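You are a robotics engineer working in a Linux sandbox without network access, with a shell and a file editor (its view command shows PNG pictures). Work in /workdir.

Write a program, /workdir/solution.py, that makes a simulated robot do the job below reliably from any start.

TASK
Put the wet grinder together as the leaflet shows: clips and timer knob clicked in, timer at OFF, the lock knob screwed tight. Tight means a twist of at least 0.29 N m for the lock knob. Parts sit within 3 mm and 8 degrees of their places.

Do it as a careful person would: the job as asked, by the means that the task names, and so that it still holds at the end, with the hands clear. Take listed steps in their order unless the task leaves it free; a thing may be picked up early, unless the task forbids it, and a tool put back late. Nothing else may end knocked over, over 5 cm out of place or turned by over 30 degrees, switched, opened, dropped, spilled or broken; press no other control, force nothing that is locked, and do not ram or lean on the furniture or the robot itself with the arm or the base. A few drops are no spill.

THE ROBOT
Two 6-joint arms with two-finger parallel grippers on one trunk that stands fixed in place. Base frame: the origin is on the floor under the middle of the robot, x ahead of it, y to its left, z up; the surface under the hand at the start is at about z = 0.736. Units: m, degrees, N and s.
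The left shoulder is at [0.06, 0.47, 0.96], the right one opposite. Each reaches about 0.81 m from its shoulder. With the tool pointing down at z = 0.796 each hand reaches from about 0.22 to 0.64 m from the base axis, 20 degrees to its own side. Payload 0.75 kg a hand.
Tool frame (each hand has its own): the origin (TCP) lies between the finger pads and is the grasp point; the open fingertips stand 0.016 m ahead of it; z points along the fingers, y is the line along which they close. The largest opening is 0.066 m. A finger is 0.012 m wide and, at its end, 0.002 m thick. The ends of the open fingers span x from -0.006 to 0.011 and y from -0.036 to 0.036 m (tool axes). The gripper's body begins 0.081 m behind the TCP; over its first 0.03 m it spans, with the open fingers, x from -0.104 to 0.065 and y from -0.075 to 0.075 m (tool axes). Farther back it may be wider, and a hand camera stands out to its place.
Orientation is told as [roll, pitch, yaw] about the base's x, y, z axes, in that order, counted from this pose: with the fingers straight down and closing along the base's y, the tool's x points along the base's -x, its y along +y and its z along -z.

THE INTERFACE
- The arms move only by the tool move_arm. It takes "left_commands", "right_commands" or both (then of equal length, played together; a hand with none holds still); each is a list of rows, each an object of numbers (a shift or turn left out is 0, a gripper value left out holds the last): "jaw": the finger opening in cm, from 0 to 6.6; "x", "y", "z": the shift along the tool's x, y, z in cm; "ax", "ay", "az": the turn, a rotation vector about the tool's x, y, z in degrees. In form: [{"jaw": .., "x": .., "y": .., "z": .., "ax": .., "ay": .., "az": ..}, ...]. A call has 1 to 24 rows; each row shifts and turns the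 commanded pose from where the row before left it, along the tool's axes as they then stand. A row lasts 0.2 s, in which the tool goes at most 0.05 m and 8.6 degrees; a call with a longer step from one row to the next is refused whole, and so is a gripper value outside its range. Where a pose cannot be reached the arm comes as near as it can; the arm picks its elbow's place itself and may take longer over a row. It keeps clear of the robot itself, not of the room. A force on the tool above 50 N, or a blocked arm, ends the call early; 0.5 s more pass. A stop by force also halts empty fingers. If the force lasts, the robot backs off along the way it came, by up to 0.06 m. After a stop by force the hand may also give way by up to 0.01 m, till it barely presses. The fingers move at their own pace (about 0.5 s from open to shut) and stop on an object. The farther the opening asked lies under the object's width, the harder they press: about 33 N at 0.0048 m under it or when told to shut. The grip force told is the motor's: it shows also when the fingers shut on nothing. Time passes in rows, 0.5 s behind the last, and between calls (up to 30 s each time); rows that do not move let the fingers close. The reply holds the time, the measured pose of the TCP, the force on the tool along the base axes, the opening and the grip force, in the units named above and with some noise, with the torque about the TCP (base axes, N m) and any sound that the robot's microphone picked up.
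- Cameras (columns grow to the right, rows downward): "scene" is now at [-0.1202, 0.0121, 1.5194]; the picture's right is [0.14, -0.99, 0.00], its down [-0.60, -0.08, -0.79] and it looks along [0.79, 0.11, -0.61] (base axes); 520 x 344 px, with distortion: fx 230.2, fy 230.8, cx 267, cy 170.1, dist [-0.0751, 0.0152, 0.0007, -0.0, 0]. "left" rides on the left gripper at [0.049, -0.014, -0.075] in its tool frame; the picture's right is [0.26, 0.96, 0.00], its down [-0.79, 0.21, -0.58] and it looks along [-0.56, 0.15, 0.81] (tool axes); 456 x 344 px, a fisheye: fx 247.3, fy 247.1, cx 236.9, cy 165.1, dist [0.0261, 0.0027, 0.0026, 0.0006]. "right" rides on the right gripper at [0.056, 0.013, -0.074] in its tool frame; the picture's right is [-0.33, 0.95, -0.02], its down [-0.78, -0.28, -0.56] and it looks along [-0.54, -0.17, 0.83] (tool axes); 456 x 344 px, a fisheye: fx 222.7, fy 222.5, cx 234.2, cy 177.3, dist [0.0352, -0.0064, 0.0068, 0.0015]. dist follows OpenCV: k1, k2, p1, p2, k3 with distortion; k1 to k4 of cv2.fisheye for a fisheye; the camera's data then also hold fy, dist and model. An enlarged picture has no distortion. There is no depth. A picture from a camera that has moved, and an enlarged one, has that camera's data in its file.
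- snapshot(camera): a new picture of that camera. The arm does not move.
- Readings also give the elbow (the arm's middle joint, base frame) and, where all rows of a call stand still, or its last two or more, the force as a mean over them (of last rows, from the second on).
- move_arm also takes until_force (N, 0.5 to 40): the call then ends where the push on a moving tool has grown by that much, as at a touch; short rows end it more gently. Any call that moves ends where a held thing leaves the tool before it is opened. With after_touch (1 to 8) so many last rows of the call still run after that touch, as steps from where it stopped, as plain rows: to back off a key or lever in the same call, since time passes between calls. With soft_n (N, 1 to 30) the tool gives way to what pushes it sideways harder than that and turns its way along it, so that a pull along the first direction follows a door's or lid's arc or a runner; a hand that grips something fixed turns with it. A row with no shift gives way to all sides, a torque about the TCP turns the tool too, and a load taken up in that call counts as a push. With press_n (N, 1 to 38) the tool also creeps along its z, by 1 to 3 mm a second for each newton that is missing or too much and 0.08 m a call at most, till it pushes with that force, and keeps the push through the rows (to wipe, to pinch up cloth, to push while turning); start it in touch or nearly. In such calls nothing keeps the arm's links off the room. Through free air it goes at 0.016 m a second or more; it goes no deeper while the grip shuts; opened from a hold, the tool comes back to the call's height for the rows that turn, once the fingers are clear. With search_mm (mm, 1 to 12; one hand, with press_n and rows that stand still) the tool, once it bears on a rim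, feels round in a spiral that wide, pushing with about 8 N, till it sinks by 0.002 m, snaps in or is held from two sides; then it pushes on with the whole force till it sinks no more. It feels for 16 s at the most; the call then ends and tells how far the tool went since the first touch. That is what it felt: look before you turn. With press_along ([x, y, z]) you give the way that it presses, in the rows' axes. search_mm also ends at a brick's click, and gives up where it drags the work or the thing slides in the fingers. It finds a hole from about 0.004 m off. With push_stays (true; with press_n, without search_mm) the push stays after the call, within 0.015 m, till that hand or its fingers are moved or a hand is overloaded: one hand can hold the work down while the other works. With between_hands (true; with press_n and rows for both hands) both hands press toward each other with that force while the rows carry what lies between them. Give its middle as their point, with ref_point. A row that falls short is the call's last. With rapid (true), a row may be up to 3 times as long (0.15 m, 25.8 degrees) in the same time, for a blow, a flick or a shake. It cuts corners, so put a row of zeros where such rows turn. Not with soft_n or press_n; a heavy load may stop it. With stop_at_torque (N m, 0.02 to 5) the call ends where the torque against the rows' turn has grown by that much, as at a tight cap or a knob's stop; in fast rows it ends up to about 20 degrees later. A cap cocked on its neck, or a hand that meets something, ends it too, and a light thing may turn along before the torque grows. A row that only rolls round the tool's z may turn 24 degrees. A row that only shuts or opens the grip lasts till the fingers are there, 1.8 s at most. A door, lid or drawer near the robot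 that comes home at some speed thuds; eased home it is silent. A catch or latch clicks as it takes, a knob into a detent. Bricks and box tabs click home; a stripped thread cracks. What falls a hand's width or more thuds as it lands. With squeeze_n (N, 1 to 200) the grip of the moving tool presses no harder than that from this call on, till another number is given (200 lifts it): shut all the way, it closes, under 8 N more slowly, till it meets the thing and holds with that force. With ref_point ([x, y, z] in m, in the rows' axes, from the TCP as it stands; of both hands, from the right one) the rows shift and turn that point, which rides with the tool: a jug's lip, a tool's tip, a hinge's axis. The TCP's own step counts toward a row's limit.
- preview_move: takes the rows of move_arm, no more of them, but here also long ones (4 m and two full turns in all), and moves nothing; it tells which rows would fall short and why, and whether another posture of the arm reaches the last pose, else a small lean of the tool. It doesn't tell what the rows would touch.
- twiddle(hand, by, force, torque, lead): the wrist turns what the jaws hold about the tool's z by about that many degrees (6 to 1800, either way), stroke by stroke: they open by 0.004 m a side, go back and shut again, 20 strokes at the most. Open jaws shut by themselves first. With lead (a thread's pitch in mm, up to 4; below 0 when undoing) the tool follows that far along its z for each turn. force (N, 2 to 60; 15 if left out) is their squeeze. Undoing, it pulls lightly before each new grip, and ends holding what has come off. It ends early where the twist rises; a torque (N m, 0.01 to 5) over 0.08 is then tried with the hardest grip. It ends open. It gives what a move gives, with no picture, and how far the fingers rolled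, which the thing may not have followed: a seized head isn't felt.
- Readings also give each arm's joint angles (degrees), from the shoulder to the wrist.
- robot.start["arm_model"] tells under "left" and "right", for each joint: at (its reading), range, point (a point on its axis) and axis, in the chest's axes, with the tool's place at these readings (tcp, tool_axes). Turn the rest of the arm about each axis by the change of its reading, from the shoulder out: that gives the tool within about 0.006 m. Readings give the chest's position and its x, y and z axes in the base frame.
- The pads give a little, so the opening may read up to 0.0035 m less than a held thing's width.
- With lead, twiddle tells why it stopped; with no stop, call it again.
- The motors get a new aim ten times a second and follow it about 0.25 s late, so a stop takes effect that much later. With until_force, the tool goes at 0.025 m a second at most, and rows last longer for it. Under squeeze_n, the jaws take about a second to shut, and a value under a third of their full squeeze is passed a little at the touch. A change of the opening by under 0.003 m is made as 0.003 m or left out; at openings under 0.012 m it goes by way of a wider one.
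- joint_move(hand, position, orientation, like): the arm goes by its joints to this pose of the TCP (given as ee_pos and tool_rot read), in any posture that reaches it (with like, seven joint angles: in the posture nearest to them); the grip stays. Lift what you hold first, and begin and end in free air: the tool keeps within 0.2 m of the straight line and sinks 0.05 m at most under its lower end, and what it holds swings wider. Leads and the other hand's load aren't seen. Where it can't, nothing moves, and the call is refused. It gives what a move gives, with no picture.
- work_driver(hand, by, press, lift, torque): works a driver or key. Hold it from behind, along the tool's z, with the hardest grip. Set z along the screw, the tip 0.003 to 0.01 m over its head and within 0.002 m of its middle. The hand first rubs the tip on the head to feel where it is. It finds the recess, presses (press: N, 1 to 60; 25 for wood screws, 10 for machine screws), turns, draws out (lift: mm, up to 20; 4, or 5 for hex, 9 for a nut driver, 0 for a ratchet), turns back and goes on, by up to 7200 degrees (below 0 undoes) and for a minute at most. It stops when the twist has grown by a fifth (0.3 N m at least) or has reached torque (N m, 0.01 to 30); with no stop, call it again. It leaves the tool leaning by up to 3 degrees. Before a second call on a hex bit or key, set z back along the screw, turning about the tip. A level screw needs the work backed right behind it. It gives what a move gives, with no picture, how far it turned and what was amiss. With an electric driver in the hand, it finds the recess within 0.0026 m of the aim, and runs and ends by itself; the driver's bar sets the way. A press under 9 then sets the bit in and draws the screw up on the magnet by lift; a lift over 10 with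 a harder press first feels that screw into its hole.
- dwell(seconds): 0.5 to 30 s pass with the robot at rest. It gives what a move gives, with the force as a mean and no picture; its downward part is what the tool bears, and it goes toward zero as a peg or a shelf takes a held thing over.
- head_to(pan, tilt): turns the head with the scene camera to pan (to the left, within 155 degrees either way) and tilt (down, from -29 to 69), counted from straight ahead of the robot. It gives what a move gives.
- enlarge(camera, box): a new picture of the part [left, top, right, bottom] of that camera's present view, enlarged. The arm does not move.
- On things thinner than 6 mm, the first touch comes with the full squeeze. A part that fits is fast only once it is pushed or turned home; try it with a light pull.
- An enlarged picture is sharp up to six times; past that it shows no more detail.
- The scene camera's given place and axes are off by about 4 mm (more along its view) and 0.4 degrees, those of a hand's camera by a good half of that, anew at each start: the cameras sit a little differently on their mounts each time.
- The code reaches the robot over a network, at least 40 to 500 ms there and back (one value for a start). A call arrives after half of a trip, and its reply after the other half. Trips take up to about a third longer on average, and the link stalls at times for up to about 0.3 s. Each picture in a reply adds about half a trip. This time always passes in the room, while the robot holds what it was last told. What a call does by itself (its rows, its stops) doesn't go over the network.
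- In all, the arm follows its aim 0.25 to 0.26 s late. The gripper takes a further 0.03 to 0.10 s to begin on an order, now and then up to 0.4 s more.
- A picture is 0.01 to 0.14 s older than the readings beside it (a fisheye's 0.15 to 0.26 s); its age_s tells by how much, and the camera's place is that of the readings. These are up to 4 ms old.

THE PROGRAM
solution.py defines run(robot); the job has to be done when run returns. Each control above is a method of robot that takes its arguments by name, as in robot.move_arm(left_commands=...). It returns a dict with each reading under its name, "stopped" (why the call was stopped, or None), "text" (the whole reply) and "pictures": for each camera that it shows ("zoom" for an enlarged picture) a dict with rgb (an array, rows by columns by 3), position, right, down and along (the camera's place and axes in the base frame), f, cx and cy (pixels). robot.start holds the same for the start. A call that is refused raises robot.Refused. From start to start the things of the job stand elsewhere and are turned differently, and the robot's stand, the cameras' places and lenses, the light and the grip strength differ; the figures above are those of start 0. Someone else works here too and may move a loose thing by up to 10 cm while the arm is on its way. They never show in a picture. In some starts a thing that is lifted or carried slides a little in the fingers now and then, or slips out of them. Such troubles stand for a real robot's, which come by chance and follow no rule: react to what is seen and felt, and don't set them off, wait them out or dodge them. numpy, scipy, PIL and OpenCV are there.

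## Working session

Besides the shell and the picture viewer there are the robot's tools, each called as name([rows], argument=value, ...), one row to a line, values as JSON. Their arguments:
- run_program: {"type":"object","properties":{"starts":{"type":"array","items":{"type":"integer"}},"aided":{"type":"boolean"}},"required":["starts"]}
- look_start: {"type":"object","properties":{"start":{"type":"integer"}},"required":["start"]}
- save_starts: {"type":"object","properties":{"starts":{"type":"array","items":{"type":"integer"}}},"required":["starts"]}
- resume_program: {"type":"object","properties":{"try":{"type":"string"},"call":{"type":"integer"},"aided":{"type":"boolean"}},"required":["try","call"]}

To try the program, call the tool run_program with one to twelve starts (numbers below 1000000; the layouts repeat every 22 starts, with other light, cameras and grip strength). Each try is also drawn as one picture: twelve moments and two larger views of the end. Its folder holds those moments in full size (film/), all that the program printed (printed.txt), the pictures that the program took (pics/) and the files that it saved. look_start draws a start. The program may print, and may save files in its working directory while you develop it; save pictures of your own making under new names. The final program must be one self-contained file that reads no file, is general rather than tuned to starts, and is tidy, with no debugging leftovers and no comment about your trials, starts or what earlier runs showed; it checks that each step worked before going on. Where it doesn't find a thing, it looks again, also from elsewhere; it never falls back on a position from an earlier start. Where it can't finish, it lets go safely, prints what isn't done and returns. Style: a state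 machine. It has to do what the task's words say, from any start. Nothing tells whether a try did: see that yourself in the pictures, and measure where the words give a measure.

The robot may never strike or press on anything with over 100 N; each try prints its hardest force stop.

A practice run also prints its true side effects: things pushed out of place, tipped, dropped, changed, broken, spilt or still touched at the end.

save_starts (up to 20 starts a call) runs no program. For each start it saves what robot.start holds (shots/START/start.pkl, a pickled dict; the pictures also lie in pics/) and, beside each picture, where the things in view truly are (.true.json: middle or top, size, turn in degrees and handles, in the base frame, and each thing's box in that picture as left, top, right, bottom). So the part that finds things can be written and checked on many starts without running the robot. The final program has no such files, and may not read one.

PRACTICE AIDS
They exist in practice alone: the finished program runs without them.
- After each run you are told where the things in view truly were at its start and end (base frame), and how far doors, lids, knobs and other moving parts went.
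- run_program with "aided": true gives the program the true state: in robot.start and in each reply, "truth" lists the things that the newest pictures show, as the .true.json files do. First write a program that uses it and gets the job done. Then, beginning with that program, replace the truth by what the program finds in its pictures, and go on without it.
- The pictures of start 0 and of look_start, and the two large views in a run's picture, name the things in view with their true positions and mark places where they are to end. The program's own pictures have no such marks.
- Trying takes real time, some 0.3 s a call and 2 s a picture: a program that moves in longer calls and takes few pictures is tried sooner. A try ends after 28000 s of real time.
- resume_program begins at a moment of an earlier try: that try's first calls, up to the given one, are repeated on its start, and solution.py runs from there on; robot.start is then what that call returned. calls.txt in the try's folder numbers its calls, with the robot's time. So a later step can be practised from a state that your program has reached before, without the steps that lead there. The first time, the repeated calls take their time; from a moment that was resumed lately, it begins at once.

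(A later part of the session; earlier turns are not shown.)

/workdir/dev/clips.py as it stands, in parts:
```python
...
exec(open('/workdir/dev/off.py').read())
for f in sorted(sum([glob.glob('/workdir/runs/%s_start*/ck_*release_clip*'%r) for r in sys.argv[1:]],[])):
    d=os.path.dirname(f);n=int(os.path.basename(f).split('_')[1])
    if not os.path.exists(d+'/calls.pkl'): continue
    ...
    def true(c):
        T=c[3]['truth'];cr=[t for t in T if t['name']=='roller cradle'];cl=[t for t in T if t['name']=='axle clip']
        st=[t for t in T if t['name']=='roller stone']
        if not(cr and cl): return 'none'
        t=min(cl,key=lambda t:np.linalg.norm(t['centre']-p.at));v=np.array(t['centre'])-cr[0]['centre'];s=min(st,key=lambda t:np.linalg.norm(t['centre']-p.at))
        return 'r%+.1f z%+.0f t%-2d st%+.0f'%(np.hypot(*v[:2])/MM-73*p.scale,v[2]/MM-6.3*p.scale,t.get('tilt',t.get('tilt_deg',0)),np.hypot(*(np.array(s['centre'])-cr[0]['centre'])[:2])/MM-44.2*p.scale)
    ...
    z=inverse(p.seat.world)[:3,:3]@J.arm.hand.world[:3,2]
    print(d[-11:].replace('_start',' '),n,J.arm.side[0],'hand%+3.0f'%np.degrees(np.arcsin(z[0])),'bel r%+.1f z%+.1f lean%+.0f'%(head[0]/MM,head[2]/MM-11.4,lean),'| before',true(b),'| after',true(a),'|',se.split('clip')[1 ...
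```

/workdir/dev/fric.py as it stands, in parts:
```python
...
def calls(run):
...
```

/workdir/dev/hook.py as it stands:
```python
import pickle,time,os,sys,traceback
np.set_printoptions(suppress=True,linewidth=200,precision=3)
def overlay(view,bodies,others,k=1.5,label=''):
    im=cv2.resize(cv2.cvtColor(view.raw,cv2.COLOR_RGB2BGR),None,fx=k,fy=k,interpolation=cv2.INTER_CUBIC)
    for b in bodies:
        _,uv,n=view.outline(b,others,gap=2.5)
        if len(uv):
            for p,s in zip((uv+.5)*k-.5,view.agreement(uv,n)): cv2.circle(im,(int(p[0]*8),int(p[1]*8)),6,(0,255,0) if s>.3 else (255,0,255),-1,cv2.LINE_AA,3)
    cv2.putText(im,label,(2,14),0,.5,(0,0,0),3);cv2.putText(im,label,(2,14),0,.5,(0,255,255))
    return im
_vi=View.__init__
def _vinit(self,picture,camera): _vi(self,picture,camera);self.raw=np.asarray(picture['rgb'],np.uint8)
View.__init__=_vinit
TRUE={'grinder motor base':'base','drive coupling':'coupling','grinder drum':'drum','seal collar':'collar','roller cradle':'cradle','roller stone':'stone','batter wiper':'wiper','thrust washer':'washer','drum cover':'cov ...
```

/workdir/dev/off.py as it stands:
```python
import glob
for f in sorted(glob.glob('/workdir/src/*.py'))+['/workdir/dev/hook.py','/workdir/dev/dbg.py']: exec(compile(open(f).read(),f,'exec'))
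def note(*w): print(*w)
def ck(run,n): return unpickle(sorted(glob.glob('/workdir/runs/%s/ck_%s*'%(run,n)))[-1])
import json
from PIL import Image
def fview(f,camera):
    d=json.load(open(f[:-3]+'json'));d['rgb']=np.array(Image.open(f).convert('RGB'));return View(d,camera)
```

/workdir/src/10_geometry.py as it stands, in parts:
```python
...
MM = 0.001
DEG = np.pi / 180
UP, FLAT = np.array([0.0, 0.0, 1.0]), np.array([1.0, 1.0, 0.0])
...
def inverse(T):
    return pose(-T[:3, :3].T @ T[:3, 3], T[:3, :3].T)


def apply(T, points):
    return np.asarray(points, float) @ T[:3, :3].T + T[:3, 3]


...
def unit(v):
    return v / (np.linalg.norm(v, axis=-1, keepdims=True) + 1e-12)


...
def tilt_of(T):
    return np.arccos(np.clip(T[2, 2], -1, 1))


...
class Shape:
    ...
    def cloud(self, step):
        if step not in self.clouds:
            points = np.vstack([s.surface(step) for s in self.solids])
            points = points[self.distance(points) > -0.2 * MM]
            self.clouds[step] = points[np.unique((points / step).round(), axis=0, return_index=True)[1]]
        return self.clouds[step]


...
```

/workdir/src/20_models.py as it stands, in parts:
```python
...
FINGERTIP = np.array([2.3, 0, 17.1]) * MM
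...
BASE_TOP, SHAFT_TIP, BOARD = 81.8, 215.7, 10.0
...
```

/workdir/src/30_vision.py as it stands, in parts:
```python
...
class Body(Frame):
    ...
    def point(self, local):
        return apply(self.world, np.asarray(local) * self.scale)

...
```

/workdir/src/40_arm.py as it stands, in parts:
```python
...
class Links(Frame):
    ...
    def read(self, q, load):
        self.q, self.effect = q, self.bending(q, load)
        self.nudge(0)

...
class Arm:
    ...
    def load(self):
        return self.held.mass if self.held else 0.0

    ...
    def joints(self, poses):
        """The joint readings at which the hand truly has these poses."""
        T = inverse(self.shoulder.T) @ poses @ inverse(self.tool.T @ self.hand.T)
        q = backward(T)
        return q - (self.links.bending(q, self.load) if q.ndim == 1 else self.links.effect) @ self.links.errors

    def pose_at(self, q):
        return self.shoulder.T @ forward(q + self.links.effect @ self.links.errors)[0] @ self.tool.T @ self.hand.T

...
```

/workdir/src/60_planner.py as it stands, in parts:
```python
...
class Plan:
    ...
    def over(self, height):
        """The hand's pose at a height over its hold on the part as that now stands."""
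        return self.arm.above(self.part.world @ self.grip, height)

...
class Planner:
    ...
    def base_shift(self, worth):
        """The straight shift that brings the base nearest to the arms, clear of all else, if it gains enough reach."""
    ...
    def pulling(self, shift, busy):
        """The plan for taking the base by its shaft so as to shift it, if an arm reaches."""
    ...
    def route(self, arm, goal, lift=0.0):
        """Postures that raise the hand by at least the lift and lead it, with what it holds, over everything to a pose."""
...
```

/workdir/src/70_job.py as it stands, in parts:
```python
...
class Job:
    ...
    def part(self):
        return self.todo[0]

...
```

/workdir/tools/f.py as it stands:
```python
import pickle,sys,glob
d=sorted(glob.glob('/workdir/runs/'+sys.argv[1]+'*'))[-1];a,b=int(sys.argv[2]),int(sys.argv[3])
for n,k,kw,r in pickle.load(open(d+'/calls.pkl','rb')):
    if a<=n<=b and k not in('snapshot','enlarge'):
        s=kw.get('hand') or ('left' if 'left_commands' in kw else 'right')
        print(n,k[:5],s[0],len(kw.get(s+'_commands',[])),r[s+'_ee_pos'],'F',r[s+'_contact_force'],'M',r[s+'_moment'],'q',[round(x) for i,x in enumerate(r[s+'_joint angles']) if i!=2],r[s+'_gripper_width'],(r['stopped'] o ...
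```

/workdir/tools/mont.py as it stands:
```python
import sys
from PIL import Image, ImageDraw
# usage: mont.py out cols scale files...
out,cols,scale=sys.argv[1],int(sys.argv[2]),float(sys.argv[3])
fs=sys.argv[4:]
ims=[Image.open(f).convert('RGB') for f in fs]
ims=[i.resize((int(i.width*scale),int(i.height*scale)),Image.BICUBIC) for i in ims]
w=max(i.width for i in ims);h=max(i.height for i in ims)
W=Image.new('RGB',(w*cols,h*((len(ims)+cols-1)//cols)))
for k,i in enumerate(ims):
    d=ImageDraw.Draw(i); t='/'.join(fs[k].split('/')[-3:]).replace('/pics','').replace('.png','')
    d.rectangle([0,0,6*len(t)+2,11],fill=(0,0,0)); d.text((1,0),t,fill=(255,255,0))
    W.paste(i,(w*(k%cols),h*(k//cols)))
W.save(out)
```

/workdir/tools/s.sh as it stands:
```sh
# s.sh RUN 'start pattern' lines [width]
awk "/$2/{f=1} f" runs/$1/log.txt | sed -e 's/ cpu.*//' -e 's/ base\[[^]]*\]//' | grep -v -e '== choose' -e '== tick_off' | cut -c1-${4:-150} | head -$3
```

```bash
cd /workdir && python - <<'E'
s=open('dev/clips.py').read()
i=s.index("    print(d[-11:]")
s=s[:i]+'''    W=pickle.load(open(d+'/w%03d.pkl'%b[0],'rb'));B={i:T for i,nm,T,_,_ in W['bodies']};S=J.scene
    bc=apply(B[S.parts.index(p)],p.shape.middle*p.scale);bv=bc-B[S.parts.index(S.cradle)][:3,3]
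    T=b[3]['truth'];t=min([t for t in T if t['name']=='axle clip'],key=lambda t:np.linalg.norm(t['centre']-bc));ax=np.mean([t['centre'][:2] for t in T if t['name'] in('roller cradle',)],0)
    pe=(np.hypot(*bv[:2])-np.hypot(*(t['centre'][:2]-ax)))/MM
    cam=inverse(p.seat.world)[:3,:3]@unit(p.middle-J.arm.camera.at)
    OUT.append((round(head[0]/MM-pe,1),d[-11:].replace('_start',' ')+' %d hand%+3.0f sight%+3.0f perr%+.1f bel%+.1f z%+.1f'%(n,np.degrees(np.arcsin(z[0])),np.degrees(np.arcsin(cam[0])),pe,head[0]/MM,head[2]/MM-11.4),true(b)[-4:],true(a),ck_[0].split()[3] if ck_ else ''))
for o in sorted(OUT): print(*o)
'''
open('dev/clips.py','w').write(s.replace("for f in sorted(sum","OUT=[]\nfor f in sorted(sum"))
E
python dev/clips.py 042 043 045
```

```text
-1.4 043 10 204 hand+26 sight +1 perr+0.6 bel-0.8 z-0.6 st-1 r+0.7 z+1 t2  st+0 True
-1.3 /042 6 222 hand+32 sight+58 perr+2.5 bel+1.2 z+0.2 st-1 r-0.2 z+1 t2  st-2 True
-1.3 /042 9 257 hand+14 sight-12 perr+0.0 bel-1.2 z+0.8 st+1 r+0.3 z+2 t0  st-0 True
-1.3 045 32 238 hand+28 sight -1 perr-2.0 bel-3.3 z-0.0 st+1 r-0.6 z+2 t0  st-2 True
-1.0 045 25 239 hand +6 sight-20 perr-0.7 bel-1.7 z-0.8 st+2 r+0.4 z+1 t0  st-1 wiper
-0.8 045 44 237 hand+35 sight+10 perr+0.5 bel-0.3 z-2.8 st-1 r-0.6 z+2 t0  st-1 True
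-0.7 /043 2 213 hand+35 sight +5 perr-2.0 bel-2.7 z-0.7 st+4 r-0.1 z+2 t0  st-2 True
-0.7 /043 2 257 hand+13 sight-14 perr-0.9 bel-1.6 z-1.7 st+4 r+0.4 z+2 t0  st-0 True
-0.5 /042 0 335 hand+36 sight +9 perr+0.3 bel-0.3 z-1.4 st+3 r+0.2 z+2 t0  st-0 True
-0.5 045 25 209 hand+35 sight +6 perr-0.7 bel-1.2 z-0.5 st+1 r-0.8 z-0 t0  st-1 clip
-0.4 /042 0 259 hand+34 sight +7 perr+0.0 bel-0.3 z-0.3 st+4 r+0.2 z+2 t0  st-0 True
-0.4 /042 7 233 hand+12 sight-15 perr-0.5 bel-0.8 z-4.8 st+1 r+8.7 z-33 t180 st-1 clip
-0.3 /042 9 288 hand+30 sight +3 perr-1.3 bel-1.6 z-1.6 st-0 r+0.3 z+2 t0  st-2 False
-0.3 043 10 248 hand+28 sight +3 perr+0.3 bel-0.0 z+1.2 st-0 r-0.4 z+2 t0  st+1 True
-0.2 045 23 266 hand+34 sight +6 perr-1.0 bel-1.3 z+1.9 st+4 r+0.6 z+2 t0  st-1 True
-0.1 /042 5 432 hand+36 sight +9 perr-1.1 bel-1.2 z-2.3 st-1 r+0.5 z+2 t0  st-2 True
-0.1 /043 4 217 hand+35 sight +6 perr-0.4 bel-0.4 z+2.0 st+3 r+1.1 z+2 t0  st+1 False
-0.0 045 29 318 hand+30 sight +6 perr+0.7 bel+0.6 z-1.3 st-1 r-0.3 z+2 t0  st-1 True
0.1 /042 4 318 hand+32 sight +5 perr+0.6 bel+0.7 z-0.4 st-0 r+0.2 z+2 t0  st-0 False
0.1 /042 7 292 hand+34 sight +6 perr-1.6 bel-1.5 z+3.4 st+2 r-0.1 z+2 t0  st-0 True
0.1 /043 4 269 hand+33 sight +6 perr-1.0 bel-0.9 z+0.6 st+1 r+0.9 z+2 t0  st+0 False
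0.2 043 11 436 hand+31 sight +8 perr-0.5 bel-0.3 z-1.5 st+2 r-0.1 z+1 t0  st-2 wiper
0.3 /042 5 577 hand+33 sight +6 perr-1.8 bel-1.5 z-1.2 st+2 r+0.2 z+1 t0  st-1 wiper
0.3 /043 1 269 hand+35 sight +6 perr-1.7 bel-1.4 z+0.7 st+3 r+0.5 z+2 t0  st+2 True
0.4 /043 7 190 hand+11 sight-14 perr-0.5 bel-0.1 z-0.5 st-0 r-0.1 z-0 t2  st-0 clip
0.4 045 32 195 hand+25 sight -3 perr-0.6 bel-0.3 z-1.5 st+1 r-0.6 z+2 t0  st-2 True
0.5 /043 1 319 hand+36 sight +6 perr-1.7 bel-1.1 z+0.5 st+3 r+0.1 z+2 t0  st-1 True
0.5 /043 6 216 hand+36 sight +6 perr-1.5 bel-1.0 z-0.8 st-2 r+0.7 z+2 t0  st-2 True
0.8 /043 7 222 hand+35 sight +7 perr-1.4 bel-0.6 z-0.3 st-0 r+0.8 z+2 t0  st-1 True
1.0 /043 3 310 hand+33 sight +6 perr-1.5 bel-0.5 z+0.5 st+3 r+0.8 z+2 t0  st-1 True
1.0 043 22 287 hand+35 sight +6 perr-0.4 bel+0.6 z+2.3 st+2 r-0.5 z+2 t0  st+2 True
1.2 /042 4 258 hand+35 sight +6 perr-1.5 bel-0.4 z+0.4 st+3 r+1.0 z+2 t0  st+1 False
1.3 045 33 247 hand+34 sight +7 perr-2.0 bel-0.8 z-1.7 st+5 r+0.4 z+2 t0  st-1 True
1.4 /043 4 317 hand+35 sight +7 perr-1.6 bel-0.2 z-0.4 st+4 r+0.5 z+2 t0  st+0 True
1.4 043 22 343 hand+34 sight +6 perr-1.0 bel+0.4 z+1.8 st+2 r+1.4 z+2 t0  st+2 True
1.5 /043 8 342 hand+24 sight -3 perr-1.0 bel+0.5 z-2.0 st+1 r-0.0 z+2 t0  st-0 True
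1.5 045 23 212 hand+35 sight +6 perr-2.3 bel-0.8 z-0.5 st+4 r+0.2 z+2 t1  st+1 True
1.5 045 44 294 hand+34 sight +9 perr-0.7 bel+0.8 z-1.1 st+4 r+0.0 z+1 t0  st-1 wiper
1.8 045 30 236 hand+31 sight +2 perr-1.1 bel+0.7 z+1.6 st+3 r+5.4 z-2 t58 st+1 clip
2.0 /043 6 266 hand+36 sight +6 perr-1.9 bel+0.1 z+2.9 st+0 r-0.7 z+2 t0  st+0 True
2.3 045 33 316 hand+34 sight +6 perr-1.7 bel+0.6 z+1.0 st+3 r+0.1 z+1 t0  st+0 wiper
2.4 045 29 371 hand +3 sight-24 perr-1.6 bel+0.8 z-0.6 st+3 r+6.8 z-3 t41 st+3 False
3.1 /042 1 519 hand+33 sight +4 perr-1.6 bel+1.5 z+0.5 st+3 r-0.2 z+2 t0  st-0 True
3.7 045 30 280 hand+29 sight +0 perr-0.5 bel+3.2 z+0.0 st+1 r+6.2 z-14 t120 st-1 
```

```bash
cd /workdir && grep -n -B4 -A1 "TROUBLE the left arm was" runs/045_start29/log.txt | cut -c1-120; n=$(grep "TROUBLE the left arm was" runs/045_start29/log.txt | cut -d' ' -f1); python tools/f.py 045_start29 $((n-3)) $((n+2)); python tools/rows.py 045_start29 $n | head -20; echo; grep -B3 -A3 "out of reach" runs/045_start32/log.txt | cut -c1-120;  bash tools/s.sh 045_start32 'choose cover' 14
```

```text
41-65 97s pulled left [-25.9, -16.2, 0.0] [-5.1, -0.7, 0.0] [-6.0, -6.0, 0.0] 179.3
42-68 100s   look 9 base:0.80/328 coup:0.76/45 crad:0.41/127 clip:0.29/17  base[-0.6, -1.5, -3.5] coup[-2.9, -0.6, -2.8]
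43-68 100s == pull_base coupling cpu 23 mem 484
44-70 103s   look 10 base:0.86/367 coup:0.86/63 time:0.37/42  base[2.1, 0.9, -3.7] coup[-2.8, -0.8, -3.3]
45:71 106s TROUBLE the left arm was stopped: stopped in row 6 (left hand): the force on the tool passed its limit at 64 
46-71 106s == recover coupling cpu 23 mem 484
69 move_ l 12 [0.4885, 0.0571, 0.953] F [2.0, 7.3, 0.8] M [0.35, 0.58, -0.52] q [42, 30, 73, 7, 47, -8] 0.0244 
71 move_ l 6 [0.4899, 0.0534, 0.9502] F [-10.6, 11.7, -3.5] M [0.24, 0.07, -0.09] q [43, 29, 77, 6, 40, -6] 0.0246 row 6 (left hand): the force on the tool passed its limit a
72 move_ l 1 [0.492, 0.0556, 0.9505] F [-7.5, 10.6, -1.1] M [0.07, 0.05, -0.09] q [42, 29, 77, 6, 40, -6] 0.0311 
73 joint l 0 [0.4922, 0.0557, 0.9504] F [3.9, -3.9, 0.5] M [-0.26, -0.17, -0.01] q [42, 29, 77, 6, 40, -6] 0.0315 
71 from [-42.1  29.9  72.8  -7.3  47.    7.6] [0.4885, 0.0571, 0.953] [2.0, 7.3, 0.8]
   1 [-43.   28.2  72.9  -7.6  44.7   6.2] [0.487 0.047 0.975]
   2 [-42.8  30.2  73.7  -7.3  44.3   6.6] [0.488 0.05  0.948]
   3 [-43.4  31.7  75.7  -7.1  39.6   5.3] [0.488 0.044 0.928]
   4 [-44.1  33.2  77.7  -6.9  34.8   4. ] [0.486 0.037 0.907]
   5 [-44.5  34.   78.7  -6.8  32.4   3.4] [0.485 0.035 0.897]
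   6 [-44.5  34.   78.7  -6.8  32.4   3.4] [0.485 0.035 0.897]
 to [-42.7  28.7  76.8  -6.4  40.2   6.1] [0.4899, 0.0534, 0.9502] [-10.6, 11.7, -3.5] row 6 (left hand): the force on the tool passed i

450 978s screw -75.0 0.33 0.13 23.4 -0.621
451 981s at grip [0.1, -0.1, 1.9]
452 983s width 40.0 40.1
454 988s TROUBLE the right arm was stopped: out of reach
454 988s == recover lock knob cpu 112 mem 485
459 995s   look 10 base:0.91/144 crad:0.49/205 clip:0.39/21 wipe:0.36/11  base[-0.8, -0.5, 0.3]
459 995s == choose lock knob cpu 113 mem 485
--
461 1000s   look 11 crad:0.68/373 lock:0.76/199  lock[-1.2, -0.3, -0.3]
463 1004s at grip [-1.3, -1.5, 1.0]
464 1006s width 40.0 40.1
466 1012s TROUBLE the right arm was stopped: out of reach
466 1012s == recover lock knob cpu 113 mem 485
471 1020s   look 10 base:0.89/144 crad:0.47/208 wipe:0.36/10  base[-1.0, -0.6, 0.4]
471 1020s == choose lock knob cpu 114 mem 485
479 1035s plan cover left 4.8 40.1 False 0.0
479 1035s == pick cover
481 1041s TROUBLE the left arm does not reach that far
481 1041s == recover cover
485 1045s   look 11 base:0.90/144 crad:0.51/207 wipe:0.29/10 
485 1045s plan cover left 5.4 40.5 False 0.0
485 1045s == pick cover
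485 1045s TROUBLE the left arm does not reach that far
485 1045s == recover cover
489 1051s   look 11 base:0.89/144 crad:0.47/211 wipe:0.37/10 
489 1051s plan cover left 5.4 40.1 False 0.0
489 1051s == pick cover
489 1051s TROUBLE the left arm does not reach that far
489 1051s == recover cover
```

```bash
cd /workdir && bash tools/s.sh 045_start29 '== pull_base' 64 130;  python tools/mont.py /tmp/m.jpg 2 0.8 runs/045_start29/v{068,070}.jpg
```

```text
30 44s == pull_base coupling
34 55s   look 11 base:0.84/372 coup:0.88/54 crad:0.49/176 clip:0.36/34 time:0.38/37  coup[-3.0, -0.7, -2.7]
36 57s   look 7 base:0.77/454 coup:0.84/62 crad:0.30/101  coup[-3.0, -0.7, -2.8]
38 60s at grip [-0.3, -1.0, 1.0]
39 61s width 10.7 10.8
40 64s force [23.5, 2.7, -4.4] [-33.7, 50.3, 59.3, -34.0, 46.3, 56.7]
42 65s   look 1 base:0.76/86 
42 65s pulled left [-23.4, -8.7, 0.0] [-9.3, 1.4, 0.0] [-4.9, -3.5, 0.0] 175.0
43 68s force [18.6, 14.0, -8.0] [-33.6, 50.3, 58.6, -36.3, 51.7, 66.7]
45 69s   look 1 base:0.73/86 
45 69s pulled left [-31.7, -13.4, 0.0] [-17.3, -1.4, 0.0] [-6.0, -6.0, 0.0] 175.2
46 74s the left arm was stopped: stopped in row 14 (left hand): the arm was blocked; th
46 74s force [16.0, -9.6, -0.2] [-33.9, 50.6, 57.7, -37.0, 56.8, 75.2]
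49 75s   look 1 base:0.73/159 
49 75s pulled left [-38.6, -17.5, 0.0] [-18.2, -1.0, 0.0] [-6.0, -6.0, 0.0] 175.6
50 79s the left arm was stopped: stopped in row 14 (left hand): the arm was blocked; th
50 79s force [-1.1, -1.3, -3.0] [-34.3, 50.7, 57.2, -36.5, 59.8, 80.6]
53 81s   look 1 base:0.78/146 
53 81s pulled left [-38.2, -20.1, 0.0] [-10.7, -0.1, 0.0] [-6.0, -6.0, 0.0] 175.3
54 84s the left arm was stopped: stopped in row 12 (left hand): the arm was blocked; th
54 84s force [-2.2, -0.7, -4.2] [-34.9, 50.8, 56.5, -35.2, 61.8, 83.1]
57 86s   look 1 base:0.75/150 
57 86s pulled left [-30.8, -18.1, 0.0] [-7.2, -0.6, 0.0] [-6.0, -6.0, 0.0] 177.8
58 90s the left arm was stopped: stopped in row 12 (left hand): the arm was blocked; th
58 90s force [-1.5, -0.2, -4.2] [-35.4, 50.7, 56.2, -34.2, 63.1, 84.7]
61 91s   look 1 base:0.74/143 
61 91s pulled left [-27.3, -17.1, 0.0] [-5.5, 0.0, 0.0] [-6.0, -6.0, 0.0] -179.0
62 95s the left arm was stopped: stopped in row 11 (left hand): the arm was blocked; th
62 95s force [-3.0, 0.7, -3.2] [-36.0, 50.7, 55.6, -32.8, 64.4, 86.2]
65 97s   look 1 base:0.81/144 
65 97s pulled left [-25.9, -16.2, 0.0] [-5.1, -0.7, 0.0] [-6.0, -6.0, 0.0] 179.3
68 100s   look 9 base:0.80/328 coup:0.76/45 crad:0.41/127 clip:0.29/17  coup[-2.9, -0.6, -2.8]
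68 100s == pull_base coupling
70 103s   look 10 base:0.86/367 coup:0.86/63 time:0.37/42  coup[-2.8, -0.8, -3.3]
71 106s TROUBLE the left arm was stopped: stopped in row 6 (left hand): the force on the tool passed its limit at 64 N (the readin
71 106s == recover coupling
76 112s   look 1 base:0.86/299 
76 112s == pull_base coupling
78 116s   look 11 base:0.83/368 coup:0.86/64 crad:0.43/264 clip:0.39/34 time:0.38/49  coup[-3.1, -0.8, -3.1]
80 118s   look 7 base:0.79/476 coup:0.78/42 crad:0.42/191  coup[-3.1, -0.8, -3.2]
82 121s at grip [0.9, 0.3, 1.8]
83 122s width 10.7 10.8
84 124s force [15.8, 15.0, -3.6] [-41.4, 39.7, 79.5, -30.8, 31.1, 43.5]
86 125s   look 1 base:0.70/89 
86 125s pulled left [-21.3, -13.1, 0.0] [-3.9, -0.0, 0.0] [-6.0, -4.7, 0.0] -179.9
87 129s force [23.8, 19.3, -8.7] [-41.1, 39.8, 79.2, -33.7, 33.2, 50.5]
89 130s   look 1 base:0.79/80 
89 130s pulled left [-24.1, -16.0, 0.0] [-5.3, -1.8, 0.0] [-6.0, -6.0, 0.0] -179.6
90 133s the left arm was stopped: stopped in row 11 (left hand): the arm was blocked; th
90 133s force [4.4, -4.4, -1.8] [-40.9, 40.0, 78.8, -36.1, 35.3, 56.8]
93 135s   look 1 base:0.71/81 
93 135s pulled left [-25.8, -16.4, 0.0] [-7.0, -1.9, 0.0] [-6.0, -6.0, 0.0] -179.1
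94 139s the left arm was stopped: stopped in row 12 (left hand): the arm was blocked; th
94 139s force [3.3, -3.7, -3.2] [-40.9, 40.1, 78.5, -36.7, 36.6, 59.3]
97 140s   look 1 base:0.74/89 
97 140s pulled left [-26.4, -18.5, 0.0] [-3.7, -0.7, 0.0] [-6.0, -6.0, 0.0] -178.8
98 144s the left arm was stopped: stopped in row 11 (left hand): the arm was blocked; th
98 144s force [3.0, -4.1, -2.6] [-41.1, 40.1, 78.3, -35.9, 37.2, 59.0]
101 145s   look 1 base:0.74/91 
101 145s pulled left [-22.7, -17.6, 0.0] [-1.5, 0.1, -0.0] [-6.0, -6.0, 0.0] -178.5
104 148s   look 7 base:0.78/377 coup:0.15/15 crad:0.42/278 clip:0.30/15  coup[-3.1, -0.7, -3.2]
104 148s == pull_base coupling
106 151s   look 11 base:0.78/384 coup:0.84/64 crad:0.48/144  coup[-3.1, -0.8, -3.2]
108 154s   look 10 base:0.82/469 coup:0.70/44 crad:0.25/18  coup[-3.1, -0.9, -3.4]
```

View /tmp/m.jpg

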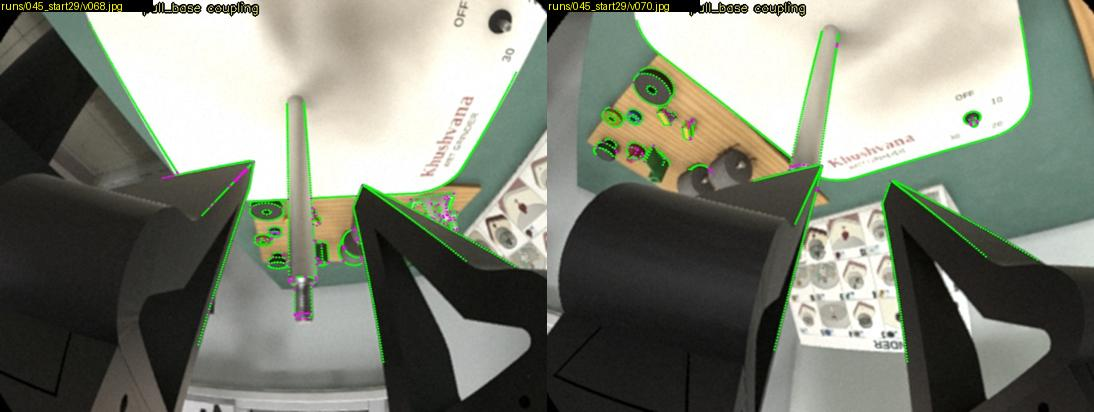

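```bash
cd /workdir && python tools/rows.py 045_start29 69; cat > /tmp/t.py <<'E'
exec(open('/workdir/dev/off.py').read())
W=pickle.load(open('/workdir/runs/045_start29/w070.pkl','rb'));B=W['bodies'][0][2]
print('tip-shaft',(apply(W['hand'],FINGERTIP)-apply(B,SHAFT_TIP*MM*W['scale']*UP))/MM, W['scale'])
J=ck('045_start29','068');P=J.planner;sh=P.base_shift(.012);pl=P.pulling(sh,J.arm);part=pl.part;arm=pl.arm
clear = apply(part.world, part.cloud())[:, 2].max() + 12 * MM - apply(pl.hand, FINGERTIP)[2]
print(sh,clear,(apply(pl.over(clear),FINGERTIP)-part.point(SHAFT_TIP*MM*UP))/MM, arm.joints(pl.over(clear))/DEG, arm.bias/DEG)
for q in P.route(arm,pl.over(clear)): print((q/DEG).round(1),((apply(arm.pose_at(q),FINGERTIP)-part.point(SHAFT_TIP*MM*UP))/MM).round())
E
python /tmp/t.py;  bash tools/s.sh 045_start29 '^108' 30 130 | grep -v -e look -e blocked
```

```text
69 from [-32.9  42.1  55.9 -31.3  73.   84.6] [0.4911, 0.0734, 0.9313] [-4.1, 1.6, -8.4]
   1 [-33.4  38.7  56.6 -30.3  71.7  81.3] [0.492 0.071 0.96 ]
   2 [-34.2  37.7  57.8 -28.4  69.5  75. ] [0.492 0.069 0.961]
   3 [-35.2  36.4  59.4 -26.1  66.8  67.1] [0.492 0.066 0.964]
   4 [-36.3  35.1  61.  -23.7  63.9  59. ] [0.492 0.063 0.967]
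   5 [-37.4  33.7  62.7 -21.2  61.1  50.8] [0.492 0.06  0.97 ]
   6 [-38.5  32.4  64.3 -18.7  58.1  42.4] [0.492 0.057 0.974]
   7 [-39.6  31.   66.  -16.2  55.2  33.9] [0.491 0.054 0.98 ]
   8 [-40.7  29.6  67.8 -13.6  52.1  25.2] [0.49  0.051 0.986]
   9 [-41.9  28.1  69.5 -11.   49.1  16.4] [0.489 0.047 0.992]
   10 [-42.8  27.   70.9  -8.8  46.6   9.3] [0.487 0.044 0.998]
   11 [-43.3  26.4  71.7  -7.8  45.3   5.7] [0.486 0.043 1.001]
   12 [-43.3  26.4  71.7  -7.8  45.3   5.7] [0.486 0.043 1.001]
 to [-42.1  29.9  72.8  -7.3  47.    7.6] [0.4885, 0.0571, 0.953] [2.0, 7.3, 0.8] 
tip-shaft [ 9.599 16.352 -9.894] 0.9657649530560259
[-0.07 -0.05  0.  ] 0.1318770891849006 [ 4.126 -5.257 10.847] [-43.131  28.988  71.598  -7.91   45.523   5.919] [[-0.021 -0.017  0.051 -0.025 -0.021  0.095]
 [-0.008  0.065  0.044  0.005 -0.055  0.305]
 [-0.022 -0.126  0.134 -0.094 -0.019  0.028]]
[-33.3  41.6  56.6 -30.4  71.9  81.5] [  6.  28. -40.]
[-34.1  40.5  57.8 -28.6  69.8  75.3] [  6.  26. -38.]
[-35.1  39.2  59.4 -26.2  67.   67.4] [  7.  24. -35.]
[-36.2  37.9  61.  -23.8  64.2  59.3] [  8.  21. -31.]
[-37.2  36.5  62.6 -21.4  61.3  51.1] [  8.  18. -27.]
[-38.3  35.1  64.3 -18.9  58.4  42.7] [  8.  14. -21.]
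[-39.4  33.7  66.  -16.3  55.4  34.2] [  8.  10. -15.]
[-40.6  32.2  67.7 -13.7  52.4  25.5] [ 8.  6. -8.]
[-41.7  30.8  69.5 -11.1  49.3  16.7] [ 6.  1. -0.]
[-42.7  29.6  70.9  -9.   46.8   9.5] [ 5. -3.  7.]
[-43.1  29.   71.6  -7.9  45.5   5.9] [ 4. -5. 10.]
110 157s at grip [-0.009, -0.482, 0.796]
111 158s width 10.9 10.8
112 160s force [16.1, 18.4, -7.1] [-49.0, 37.7, 83.4, 10.8, 26.1, -21.1]
114 161s pulled left [-19.7, -15.3, 0.0] [-0.579, 0.504, 0.0] [-6.0, -5.5, 0.0] -179.1
115 164s force [-0.2, 0.1, -2.9] [-49.7, 37.8, 83.2, 15.6, 27.0, -28.4]
118 166s pulled left [-20.3, -15.8, 0.0] [-0.793, 0.822, 0.0] [-6.0, -6.0, 0.0] -179.2
121 169s == pull_base coupling
121 169s plan coupling right 1.3 35.2 False 0.0
121 169s == pick coupling
129 185s at grip [0.812, 0.4, 0.443]
130 186s width 46.8 49.4
131 187s == carry coupling
132 192s == align coupling
133 192s align [0.3, -0.4, -1.7, -0.6, 0.3, -0.1] [-0.898, -0.137, 0.249, -0.145, -0.855, 0.022]
135 194s == insert coupling
136 197s insert 0 [1.1, 0.5, -3.2] [4.3, 5.9, 6.9]
137 200s insert 0 [0.8, -0.3, -1.4] [2.9, 5.8, 9.5]
137 200s == release coupling
141 204s seated coupling True [0.477, 0.598, -0.127, 0.118, -0.09, -0.401]
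141 204s plan drum left 1.6 22.4 False 0.0
141 204s == pick drum
```

```bash
cd /workdir && python tools/rows.py 045_start32 453 454; python - <<'E'
import pickle
C=pickle.load(open('/workdir/runs/045_start32/calls.pkl','rb'))
for c in C:
    if c[0] in(453,454,465,466): print(c[0],[l for l in c[3]['text'].splitlines() if 'reach' in l],c[3]['right_moment'],c[3]['right_gripper_width'])
E
bash tools/s.sh 045_start32 '== screw' 90 130 | grep -e screw -e TROU;  python tools/f.py 045_start32 479 482
cat > /tmp/t.py <<'E'
exec(open('/workdir/dev/off.py').read())
J=ck('045_start32','479_pick');pl=J.plan;arm=pl.arm
for h in (0,.01,.035): print(arm.joints(pl.over(h))/DEG, pl.over(h)[:3,3], 180-tilt_of(pl.over(h))/DEG)
E
python /tmp/t.py
```

```text
453 from [52.7 28.1 64.5 -5.6 78.8 34.3] [0.3926, -0.0653, 0.9862] [0.0, 0.5, -3.6]
   1 [53.1 27.7 64.6 -6.3 78.8 37.4] [ 0.391 -0.065  0.99 ]
   2 [53.4 28.2 63.8 -7.  79.7 42.7] [ 0.391 -0.065  0.99 ]
   3 [53.7 28.8 62.8 -7.9 81.  49.3] [ 0.391 -0.065  0.99 ]
   4 [53.9 29.5 61.6 -8.6 82.3 55.7] [ 0.391 -0.065  0.99 ]
   5 [54.2 30.3 60.3 -9.2 83.8 62.1] [ 0.391 -0.065  0.99 ]
   6 [54.3 31.1 58.9 -9.7 85.5 68.4] [ 0.391 -0.066  0.99 ]
   7 [ 54.5  31.8  57.7 -10.   86.8  73.3] [ 0.391 -0.066  0.99 ]
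   8 [ 54.5  32.2  57.  -10.1  87.5  75.8] [ 0.391 -0.066  0.99 ]
 to [54.6 32.4 57.2 -9.9 87.3 71.8] [0.3903, -0.0648, 0.9865] [-11.9, -15.7, 0.0] 
454 from [54.6 32.4 57.2 -9.9 87.3 71.8] [0.3903, -0.0648, 0.9865] [-11.9, -15.7, 0.0]
   1 [ 54.5  32.2  57.  -10.1  87.5  75.8] [ 0.391 -0.066  0.99 ]
 to [54.6 32.5 57.2 -9.9 87.3 72.5] [0.3902, -0.0647, 0.9865] [-6.9, -9.8, -4.4] 
453 [] [0.22, -0.18, 1.02] 0.04
454 ["right hand out of reach, approached as far as the arm can: row 1 (row 1: the arm can't take that pose from this posture; short by 0.0 m and 3.0 degrees)"] [0.33, -0.13, 0.06] 0.0538
465 [] [0.61, -0.25, 0.65] 0.0375
466 ["right hand out of reach, approached as far as the arm can: row 1 (row 1: the arm can't take that pose from this posture; short by 0.0 m and 3.0 degrees)"] [0.26, -0.07, 0.07] 0.0535
372 750s == screw lock knob
380 773s screw -150.0 -0.055 0.118 18 5.5
385 789s screw -150.0 0.042 0.145 18 5.1
390 805s screw -150.0 0.005 0.148 18 4.6
395 822s screw -150.0 -0.038 0.145 18 4.2
400 837s screw -150.0 -0.035 0.128 18 3.6
405 853s screw -150.0 -0.008 0.12 18 2.8
410 868s screw -150.0 0.02 0.13 18 2.4
415 884s screw -150.0 -0.01 0.12 18 2.0
420 900s screw -150.0 0.01 0.125 18 1.6
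425 916s screw -150.0 0.005 0.13 18 1.1
430 931s screw -150.0 0.02 0.13 18 0.467
435 942s screw -75.0 -0.01 0.13 18 -0.0
440 954s screw -75.0 0.04 0.13 18 -0.222
445 966s screw -75.0 0.0 0.13 18 -0.369
450 978s screw -75.0 0.33 0.13 23.4 -0.621
454 988s TROUBLE the right arm was stopped: out of reach
459 995s == screw lock knob
466 1012s TROUBLE the right arm was stopped: out of reach
471 1020s == screw lock knob
479 1035s screw -75.0 1.8 0.143 33.8 -0.114
481 1041s TROUBLE the left arm does not reach that far
485 1045s TROUBLE the left arm does not reach that far
480 move_ r 15 [0.2497, -0.4405, 1.0797] F [9.5, 3.6, 5.8] M [-0.05, -0.2, -0.04] q [9, -31, 115, 0, 96, 7] 0.0538 
481 joint r 0 [0.2494, -0.4406, 1.0795] F [1.0, -0.3, 3.9] M [0.02, 0.37, 0.03] q [9, -31, 115, 0, 96, 7] 0.0538 
482 move_ l 1 [0.2512, 0.4436, 1.0795] F [-0.7, 0.6, 2.8] M [-0.03, 0.06, 0.03] q [10, -31, 115, -2, 96, 7] 0.0358 
[-18.942  73.511  28.679 -16.477  38.402  30.614] [0.737 0.205 0.78 ] 42.47403954554048
[-18.946  72.697  28.243 -15.854  39.874  29.836] [0.737 0.205 0.79 ] 42.182196753344556
[-18.947  70.053  28.754 -15.108  41.912  28.857] [0.737 0.205 0.815] 42.182196753344556
```

```bash
cd /workdir && sed -n '/^class View/,$p' src/30_vision.py; grep -n -A12 "def in_seat" /tmp/src_043/50_scene.py
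```

```text
class View:
    """A picture with its lens and the frame of its camera."""

    def __init__(self, picture, camera):
        self.camera = camera
        self.rgb = cv2.GaussianBlur(np.asarray(picture["rgb"], np.float32), (0, 0), 0.8)
        self.size = np.array(self.rgb.shape[1::-1])
        self.focus = np.array([picture["f"], picture.get("fy", picture["f"])])
        self.centre = np.array([picture["cx"], picture["cy"]]) - 0.5
        self.lens, self.dist = picture.get("model"), picture.get("dist")
        tone = np.log(self.rgb + 25)
        self.tone = tone + 0.7 * (tone - tone.mean(2, keepdims=True))
        self.fields = {}

    def pixels(self, seen):
        """Picture positions of points that are given in the camera's axes."""
        if self.lens == "fisheye":
            r = np.hypot(seen[..., :1], seen[..., 1:2]) + 1e-12
            a = np.minimum(np.arctan2(r, seen[..., 2:]), 1.5)
            flat = seen[..., :2] * (a / r * np.polyval(np.r_[self.dist[::-1], 1], a * a))
        else:
            flat = seen[..., :2] / np.maximum(seen[..., 2:], 1e-3)
            if self.lens:
                k1, k2, p1, p2, k3 = self.dist
                x, y = flat[..., 0], flat[..., 1]
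                rr = x * x + y * y
                gain = 1 + rr * (k1 + rr * (k2 + rr * k3))
                flat = np.stack([x * gain + 2 * p1 * x * y + p2 * (rr + 2 * x * x),
                                 y * gain + 2 * p2 * x * y + p1 * (rr + 2 * y * y)], -1)
        return flat * self.focus + self.centre

    def project(self, points):
        return self.pixels(apply(inverse(self.camera.world), points))

    def shows(self, uv, margin=3):
        inside = ((uv > margin) & (uv < self.size - 1 - margin)).all(-1)
        if self.lens == "fisheye":
            inside &= (((uv - self.centre) / self.focus) ** 2).sum(-1) < 1.04
        return inside

    def pixel_size(self, point):
        return np.linalg.norm(point - self.camera.at) / self.focus[0]

    def field(self, blur):
        """Edge directions as doubled angles, with a length near 1 on clear edges."""
        if blur not in self.fields:
            gx, gy = (cv2.Scharr(self.tone, -1, *d) / 32 for d in ((1, 0), (0, 1)))
            xx, yy, xy = (gx * gx).sum(2), (gy * gy).sum(2), (gx * gy).sum(2)
            field = np.dstack([xx - yy, 2 * xy]) / (xx + yy + 0.04 ** 2)[..., None]
            self.fields[blur] = cv2.GaussianBlur(field, (0, 0), blur) if blur else field
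        return self.fields[blur]

    def unhidden(self, points, bodies):
        keep, eye = self.shows(self.project(points)), self.camera.at
        for body in bodies:
            if keep.any():
                keep[keep] = ~body.hides(points[keep], eye)
        return keep

    def outline(self, body, others=(), gap=3.0):
        """The body's visible edge points (own axes), their picture positions and their normals there."""
        every = max(1, round(gap * self.pixel_size(body.middle) / Shape.SPACING))
        points, along, lifted = body.shape.outline(body.local(self.camera.at), every)
        keep = self.unhidden(body.point(lifted), [other for other in others if other is not body])
        points, along = points[keep], along[keep]
        uv = self.project(body.point(points))
        run = unit(self.project(body.point(points + 0.1 * MM * along)) - uv)
        return points, uv, run[:, ::-1] * [1, -1]

    def colours(self, part, others):
        """The picture's colours at the points of a part that show."""
        points, eye = part.cloud() / part.scale, part.local(self.camera.at)
        points = part.point(points[~part.shape.hides(points + MM * unit(eye - points), eye)])
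        return sample(self.rgb, self.project(points[self.unhidden(points, [other for other in others if other is not part])]))

    def agreement(self, uv, normals, blur=0):
        return (sample(self.field(blur), uv) * doubled(normals)).sum(-1)

    def best_shift(self, uv, normals, span, blur):
        """The shift in pixels at which an outline fits best, and its score there."""
        corner = np.floor(uv.min(0)).astype(int)
        cell = np.round(uv - corner).astype(int)
        w, h = cell.max(0) + 1
        stamp = np.zeros((h, w, 2), np.float32)
        np.add.at(stamp, (cell[:, 1], cell[:, 0]), doubled(normals) / (len(uv) + 10))
        move = np.float32([[1, 0, span - corner[0]], [0, 1, span - corner[1]]])
        area = cv2.warpAffine(self.field(blur), move, (w + 2 * span, h + 2 * span), flags=cv2.INTER_NEAREST)
        _, score, _, spot = cv2.minMaxLoc(cv2.matchTemplate(area, stamp, cv2.TM_CCORR))
        return np.array(spot) - span, score

    def crossings(self, uv, normals, span):
        """Offsets and weights of the three clearest edges along each normal."""
        steps = np.arange(-span - 1.5, span + 1.6, 0.5)
        line = uv[:, None] + steps[:, None] * normals[:, None]
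        side = (normals[:, ::-1] * [1, -1])[:, None]
        tone = sum(sample(self.tone, line + k * side) for k in (-1.3, 0, 1.3)) / 3
        slope = np.linalg.norm(tone[:, 2:] - tone[:, :-2], axis=2)
        a, b, c = slope[:, :-2], slope[:, 1:-1], slope[:, 2:]
        offset = steps[2:-2] + 0.25 * (a - c) / np.minimum(a - 2 * b + c, -1e-9)
        aligned = self.agreement(line[:, 2:-2], normals[:, None])
        weight = np.where((b >= a) & (b > c) & (aligned > 0.1), aligned * b / (b + 0.05), 0)
        best = np.argsort(-weight, axis=1)[:, :3]
        return np.take_along_axis(offset, best, 1), np.take_along_axis(weight, best, 1)


class Match:
    """The edges that a picture shows within a span (pixels) of a body's outline."""

    def __init__(self, view, body, others, span):
        self.view, self.body, self.span = view, body, span
        self.points, self.uv, self.normals = view.outline(body, others)
        self.count = len(self.points)
        self.offsets, self.weights = view.crossings(self.uv, self.normals, np.ceil(span))
        self.score = view.agreement(self.uv, self.normals).sum() / (self.count + 1)

    def gaps(self):
        """How far each point now lies from its likeliest edge, and the weight of that measurement."""
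        moved = self.view.project(self.body.point(self.points)) - self.uv
        gaps = self.offsets - (moved * self.normals).sum(1)[:, None]
        trust = self.weights / (1 + (gaps / (0.6 * self.span)) ** 2) ** 2
        pick = np.arange(self.count), trust.argmax(1)
        noise = np.hypot(0.5, 0.25 * MM / self.view.pixel_size(self.body.middle))
        return gaps[pick], trust[pick] / noise ** 2 / (1 + trust[pick].sum() / 30)

    def evidence(self, flow):
        """What the gaps tell of the body's motion, given that blur and shadows make an outline a little too large or small."""
        gaps, weights = self.gaps()
        stiffness, force = (flow.T * weights) @ flow, (gaps * weights) @ flow
        swelling = stiffness[6] / (stiffness[6, 6] + (self.body.shape.reach / (0.25 * MM)) ** 2)
        return stiffness - np.outer(swelling, stiffness[6]), force - swelling * force[6]


class Belief:
    """One Gaussian over the size of the parts and the poses of all uncertain frames."""

    def __init__(self):
        self.scale = 1.0
        self.cov = np.array([[0.025 ** 2]])
        self.slots = {}

    def remember(self):
        return self.scale, self.cov.copy(), dict(self.slots), [(f, dict(vars(f))) for f in self.slots]

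    def recall(self, memory):
        self.scale, self.cov, self.slots = memory[0], memory[1].copy(), dict(memory[2])
        for frame, values in memory[3]:
            vars(frame).update(values)

    def loosen(self, frame, deviations, keep=1.0):
        """Adds uncertainty to a frame, keeping the given share of what it had."""
        if frame not in self.slots:
            self.slots[frame] = slice(len(self.cov), len(self.cov) + frame.size)
            self.cov = np.pad(self.cov, (0, frame.size))
        slot = self.slots[frame]
        self.cov[slot] *= keep
        self.cov[:, slot] *= keep
        self.cov[slot, slot] += np.diag(deviations ** 2)

    def put(self, frame, parent, T, deviations):
        """Gives a frame a new pose in a parent, unrelated to what was believed of it."""
        frame.parent, frame.T = parent, T
        self.loosen(frame, deviations, keep=0)
        self.nudge(np.zeros(len(self.cov)))

    def nudge(self, change):
        self.scale *= np.exp(change[0])
        for frame, slot in self.slots.items():
            frame.nudge(change[slot])
            if isinstance(frame, Part):
                frame.scale = self.scale

    def motion(self, frame, other):
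        """How the unknowns shift, turn and grow a frame against another, in the world's axes."""
        motion = np.zeros((7, len(self.cov)))
        motion[6, 0] = isinstance(frame, Part)
        for sign, end in ((1, frame), (-1, other)):
            for link in end.chain():
                if link in self.slots:
                    axes = link.parent.world[:3, :3] if link.parent else np.eye(3)
                    shift, turn = axes @ link.basis().reshape(2, 3, -1)
                    shift = shift + np.cross(turn.T, frame.at - link.at).T
                    motion[:6, self.slots[link]] += sign * np.vstack([shift, turn])
        return motion

    @staticmethod
    def flow(view, body, points, normals):
        """How far edge points move along their normals as the body shifts, turns and grows."""
        world = body.point(points)
        uv = view.project(world + 1e-5 * np.eye(4, 3)[:, None])
        pull = ((uv[:3] - uv[3]) * normals).sum(2).T / 1e-5
        return np.c_[pull, np.cross(world - body.at, pull), (pull * (world - body.at)).sum(1)]

    def sweep(self, view, bodies, others):
        """Tries the three most uncertain ways in which the outlines can move; gives the best change."""
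        outlines = [(body, *view.outline(body, others)) for body in bodies]
        flow = np.vstack([self.flow(view, body, p, n) @ self.motion(body, view.camera) for body, p, _, n in outlines])
        if len(flow) < 8:
            return np.zeros(len(self.cov))
        some = slice(None, None, len(flow) // 220 + 1)
        flow = flow[some] / np.sqrt(len(flow[some]))
        variances, modes = np.linalg.eigh(flow @ self.cov @ flow.T)
        sigmas = np.sqrt(np.abs(variances[-3:])) + 1e-6
        ways = self.cov @ flow.T @ modes[:, -3:] / sigmas ** 2
        step = max(1.5, np.prod(5 * sigmas + 2) ** (1 / 3) / 22)
        grid = np.stack(np.meshgrid(*[step * np.arange(-n, n + 1) for n in (2.7 * sigmas / step).round()]), -1).reshape(-1, 3)
        points, drift = [], []
        for body, p, _, _ in outlines:
            twist, arm = (self.motion(body, view.camera) @ ways).T, (body.point(p) - body.at)[:, None]
            points.append(body.point(p))
            drift.append(twist[:, :3] + np.cross(twist[:, 3:6], arm) + twist[:, 6:] * arm)
        uv = view.project(np.vstack(points)[some] + np.einsum("gk,nkd->gnd", grid, np.vstack(drift)[some]))
        normals = np.vstack([o[3] for o in outlines])[some]
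        score = (view.agreement(uv, normals, round(step)) * view.shows(uv)).mean(1)
        return ways @ grid[np.argmax(score * np.exp(-0.015 * ((grid / sigmas) ** 2).sum(1)))]

    def fit(self, pairs, others, spans, start=None):
        """Updates the belief until, for each pair of view and body, the outline lies on the picture's edges."""
        state = np.zeros(len(self.cov)) if start is None else start
        self.nudge(state)
        for span in spans:
            matches = [Match(view, body, others, span) for view, body in pairs]
            used = [(m, self.motion(m.body, m.view.camera), self.flow(m.view, m.body, m.points, m.normals))
                    for m in matches if m.count > 3]
            for _ in range(3):
                information, pull = np.zeros_like(self.cov), np.zeros_like(state)
                for match, motion, flow in used:
                    stiffness, force = match.evidence(flow)
                    information += motion.T @ stiffness @ motion
                    pull += force @ motion
                damping = np.eye(len(state)) + self.cov @ information
                change = np.linalg.solve(damping, self.cov @ (pull + information @ state)) - state
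                self.nudge(change)
                state = state + change
        cov = np.linalg.solve(damping, self.cov)
        self.cov = (cov + cov.T) / 2
        return matches

    def observe(self, view, bodies, others, groups):
        """Fits the bodies that show in a picture, leaving out those that are not where they were believed to be.

        The coarse search goes by the given groups of bodies, which move independently. Gives the matches by body.
        """
        shown = [body for body in bodies if len(view.outline(body, others)[0]) >= 10]
        if not shown:
            return {}
        memory = self.remember()
        groups = [[body for body in group if body in shown] for group in groups]
        start = sum(self.sweep(view, group, others) for group in list(filter(None, groups)) or [shown])
        matches = {m.body: m for m in self.fit([(view, body) for body in shown], others, (6, 4, 2.5, 2), start)}
        sound = [body for body in shown if matches[body].score > SEEN]
        if len(sound) < len(shown):
            self.recall(memory)
            if sound:
                matches.update({m.body: m for m in self.fit([(view, b) for b in sound], others, (6, 4, 2.5, 2), start)})
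        return matches


SEEN = 0.27  # the share of an outline that must lie on edges
294:    def in_seat(self, part, eye):
295-        """Whether a missing part shows in its seat."""
296-        memory = self.belief.remember()
297-        self.belief.put(part, part.seat.parent, part.seat.T, spread((2, 2, 3), 3))
298-        if eye.lens.shows(eye.lens.project(part.middle)):
299-            view = eye.close_up(part.middle, part.shape.reach + 0.04)
300-            match = self.belief.observe(view, [part], self.screens(), []).get(part)
301-            if match and match.score > 0.4 and self.tinted(part, view) > 0.4:
302-                return True
303-        self.belief.recall(memory)
304-        return False
305-
306-    def hiding_places(self, part):
```

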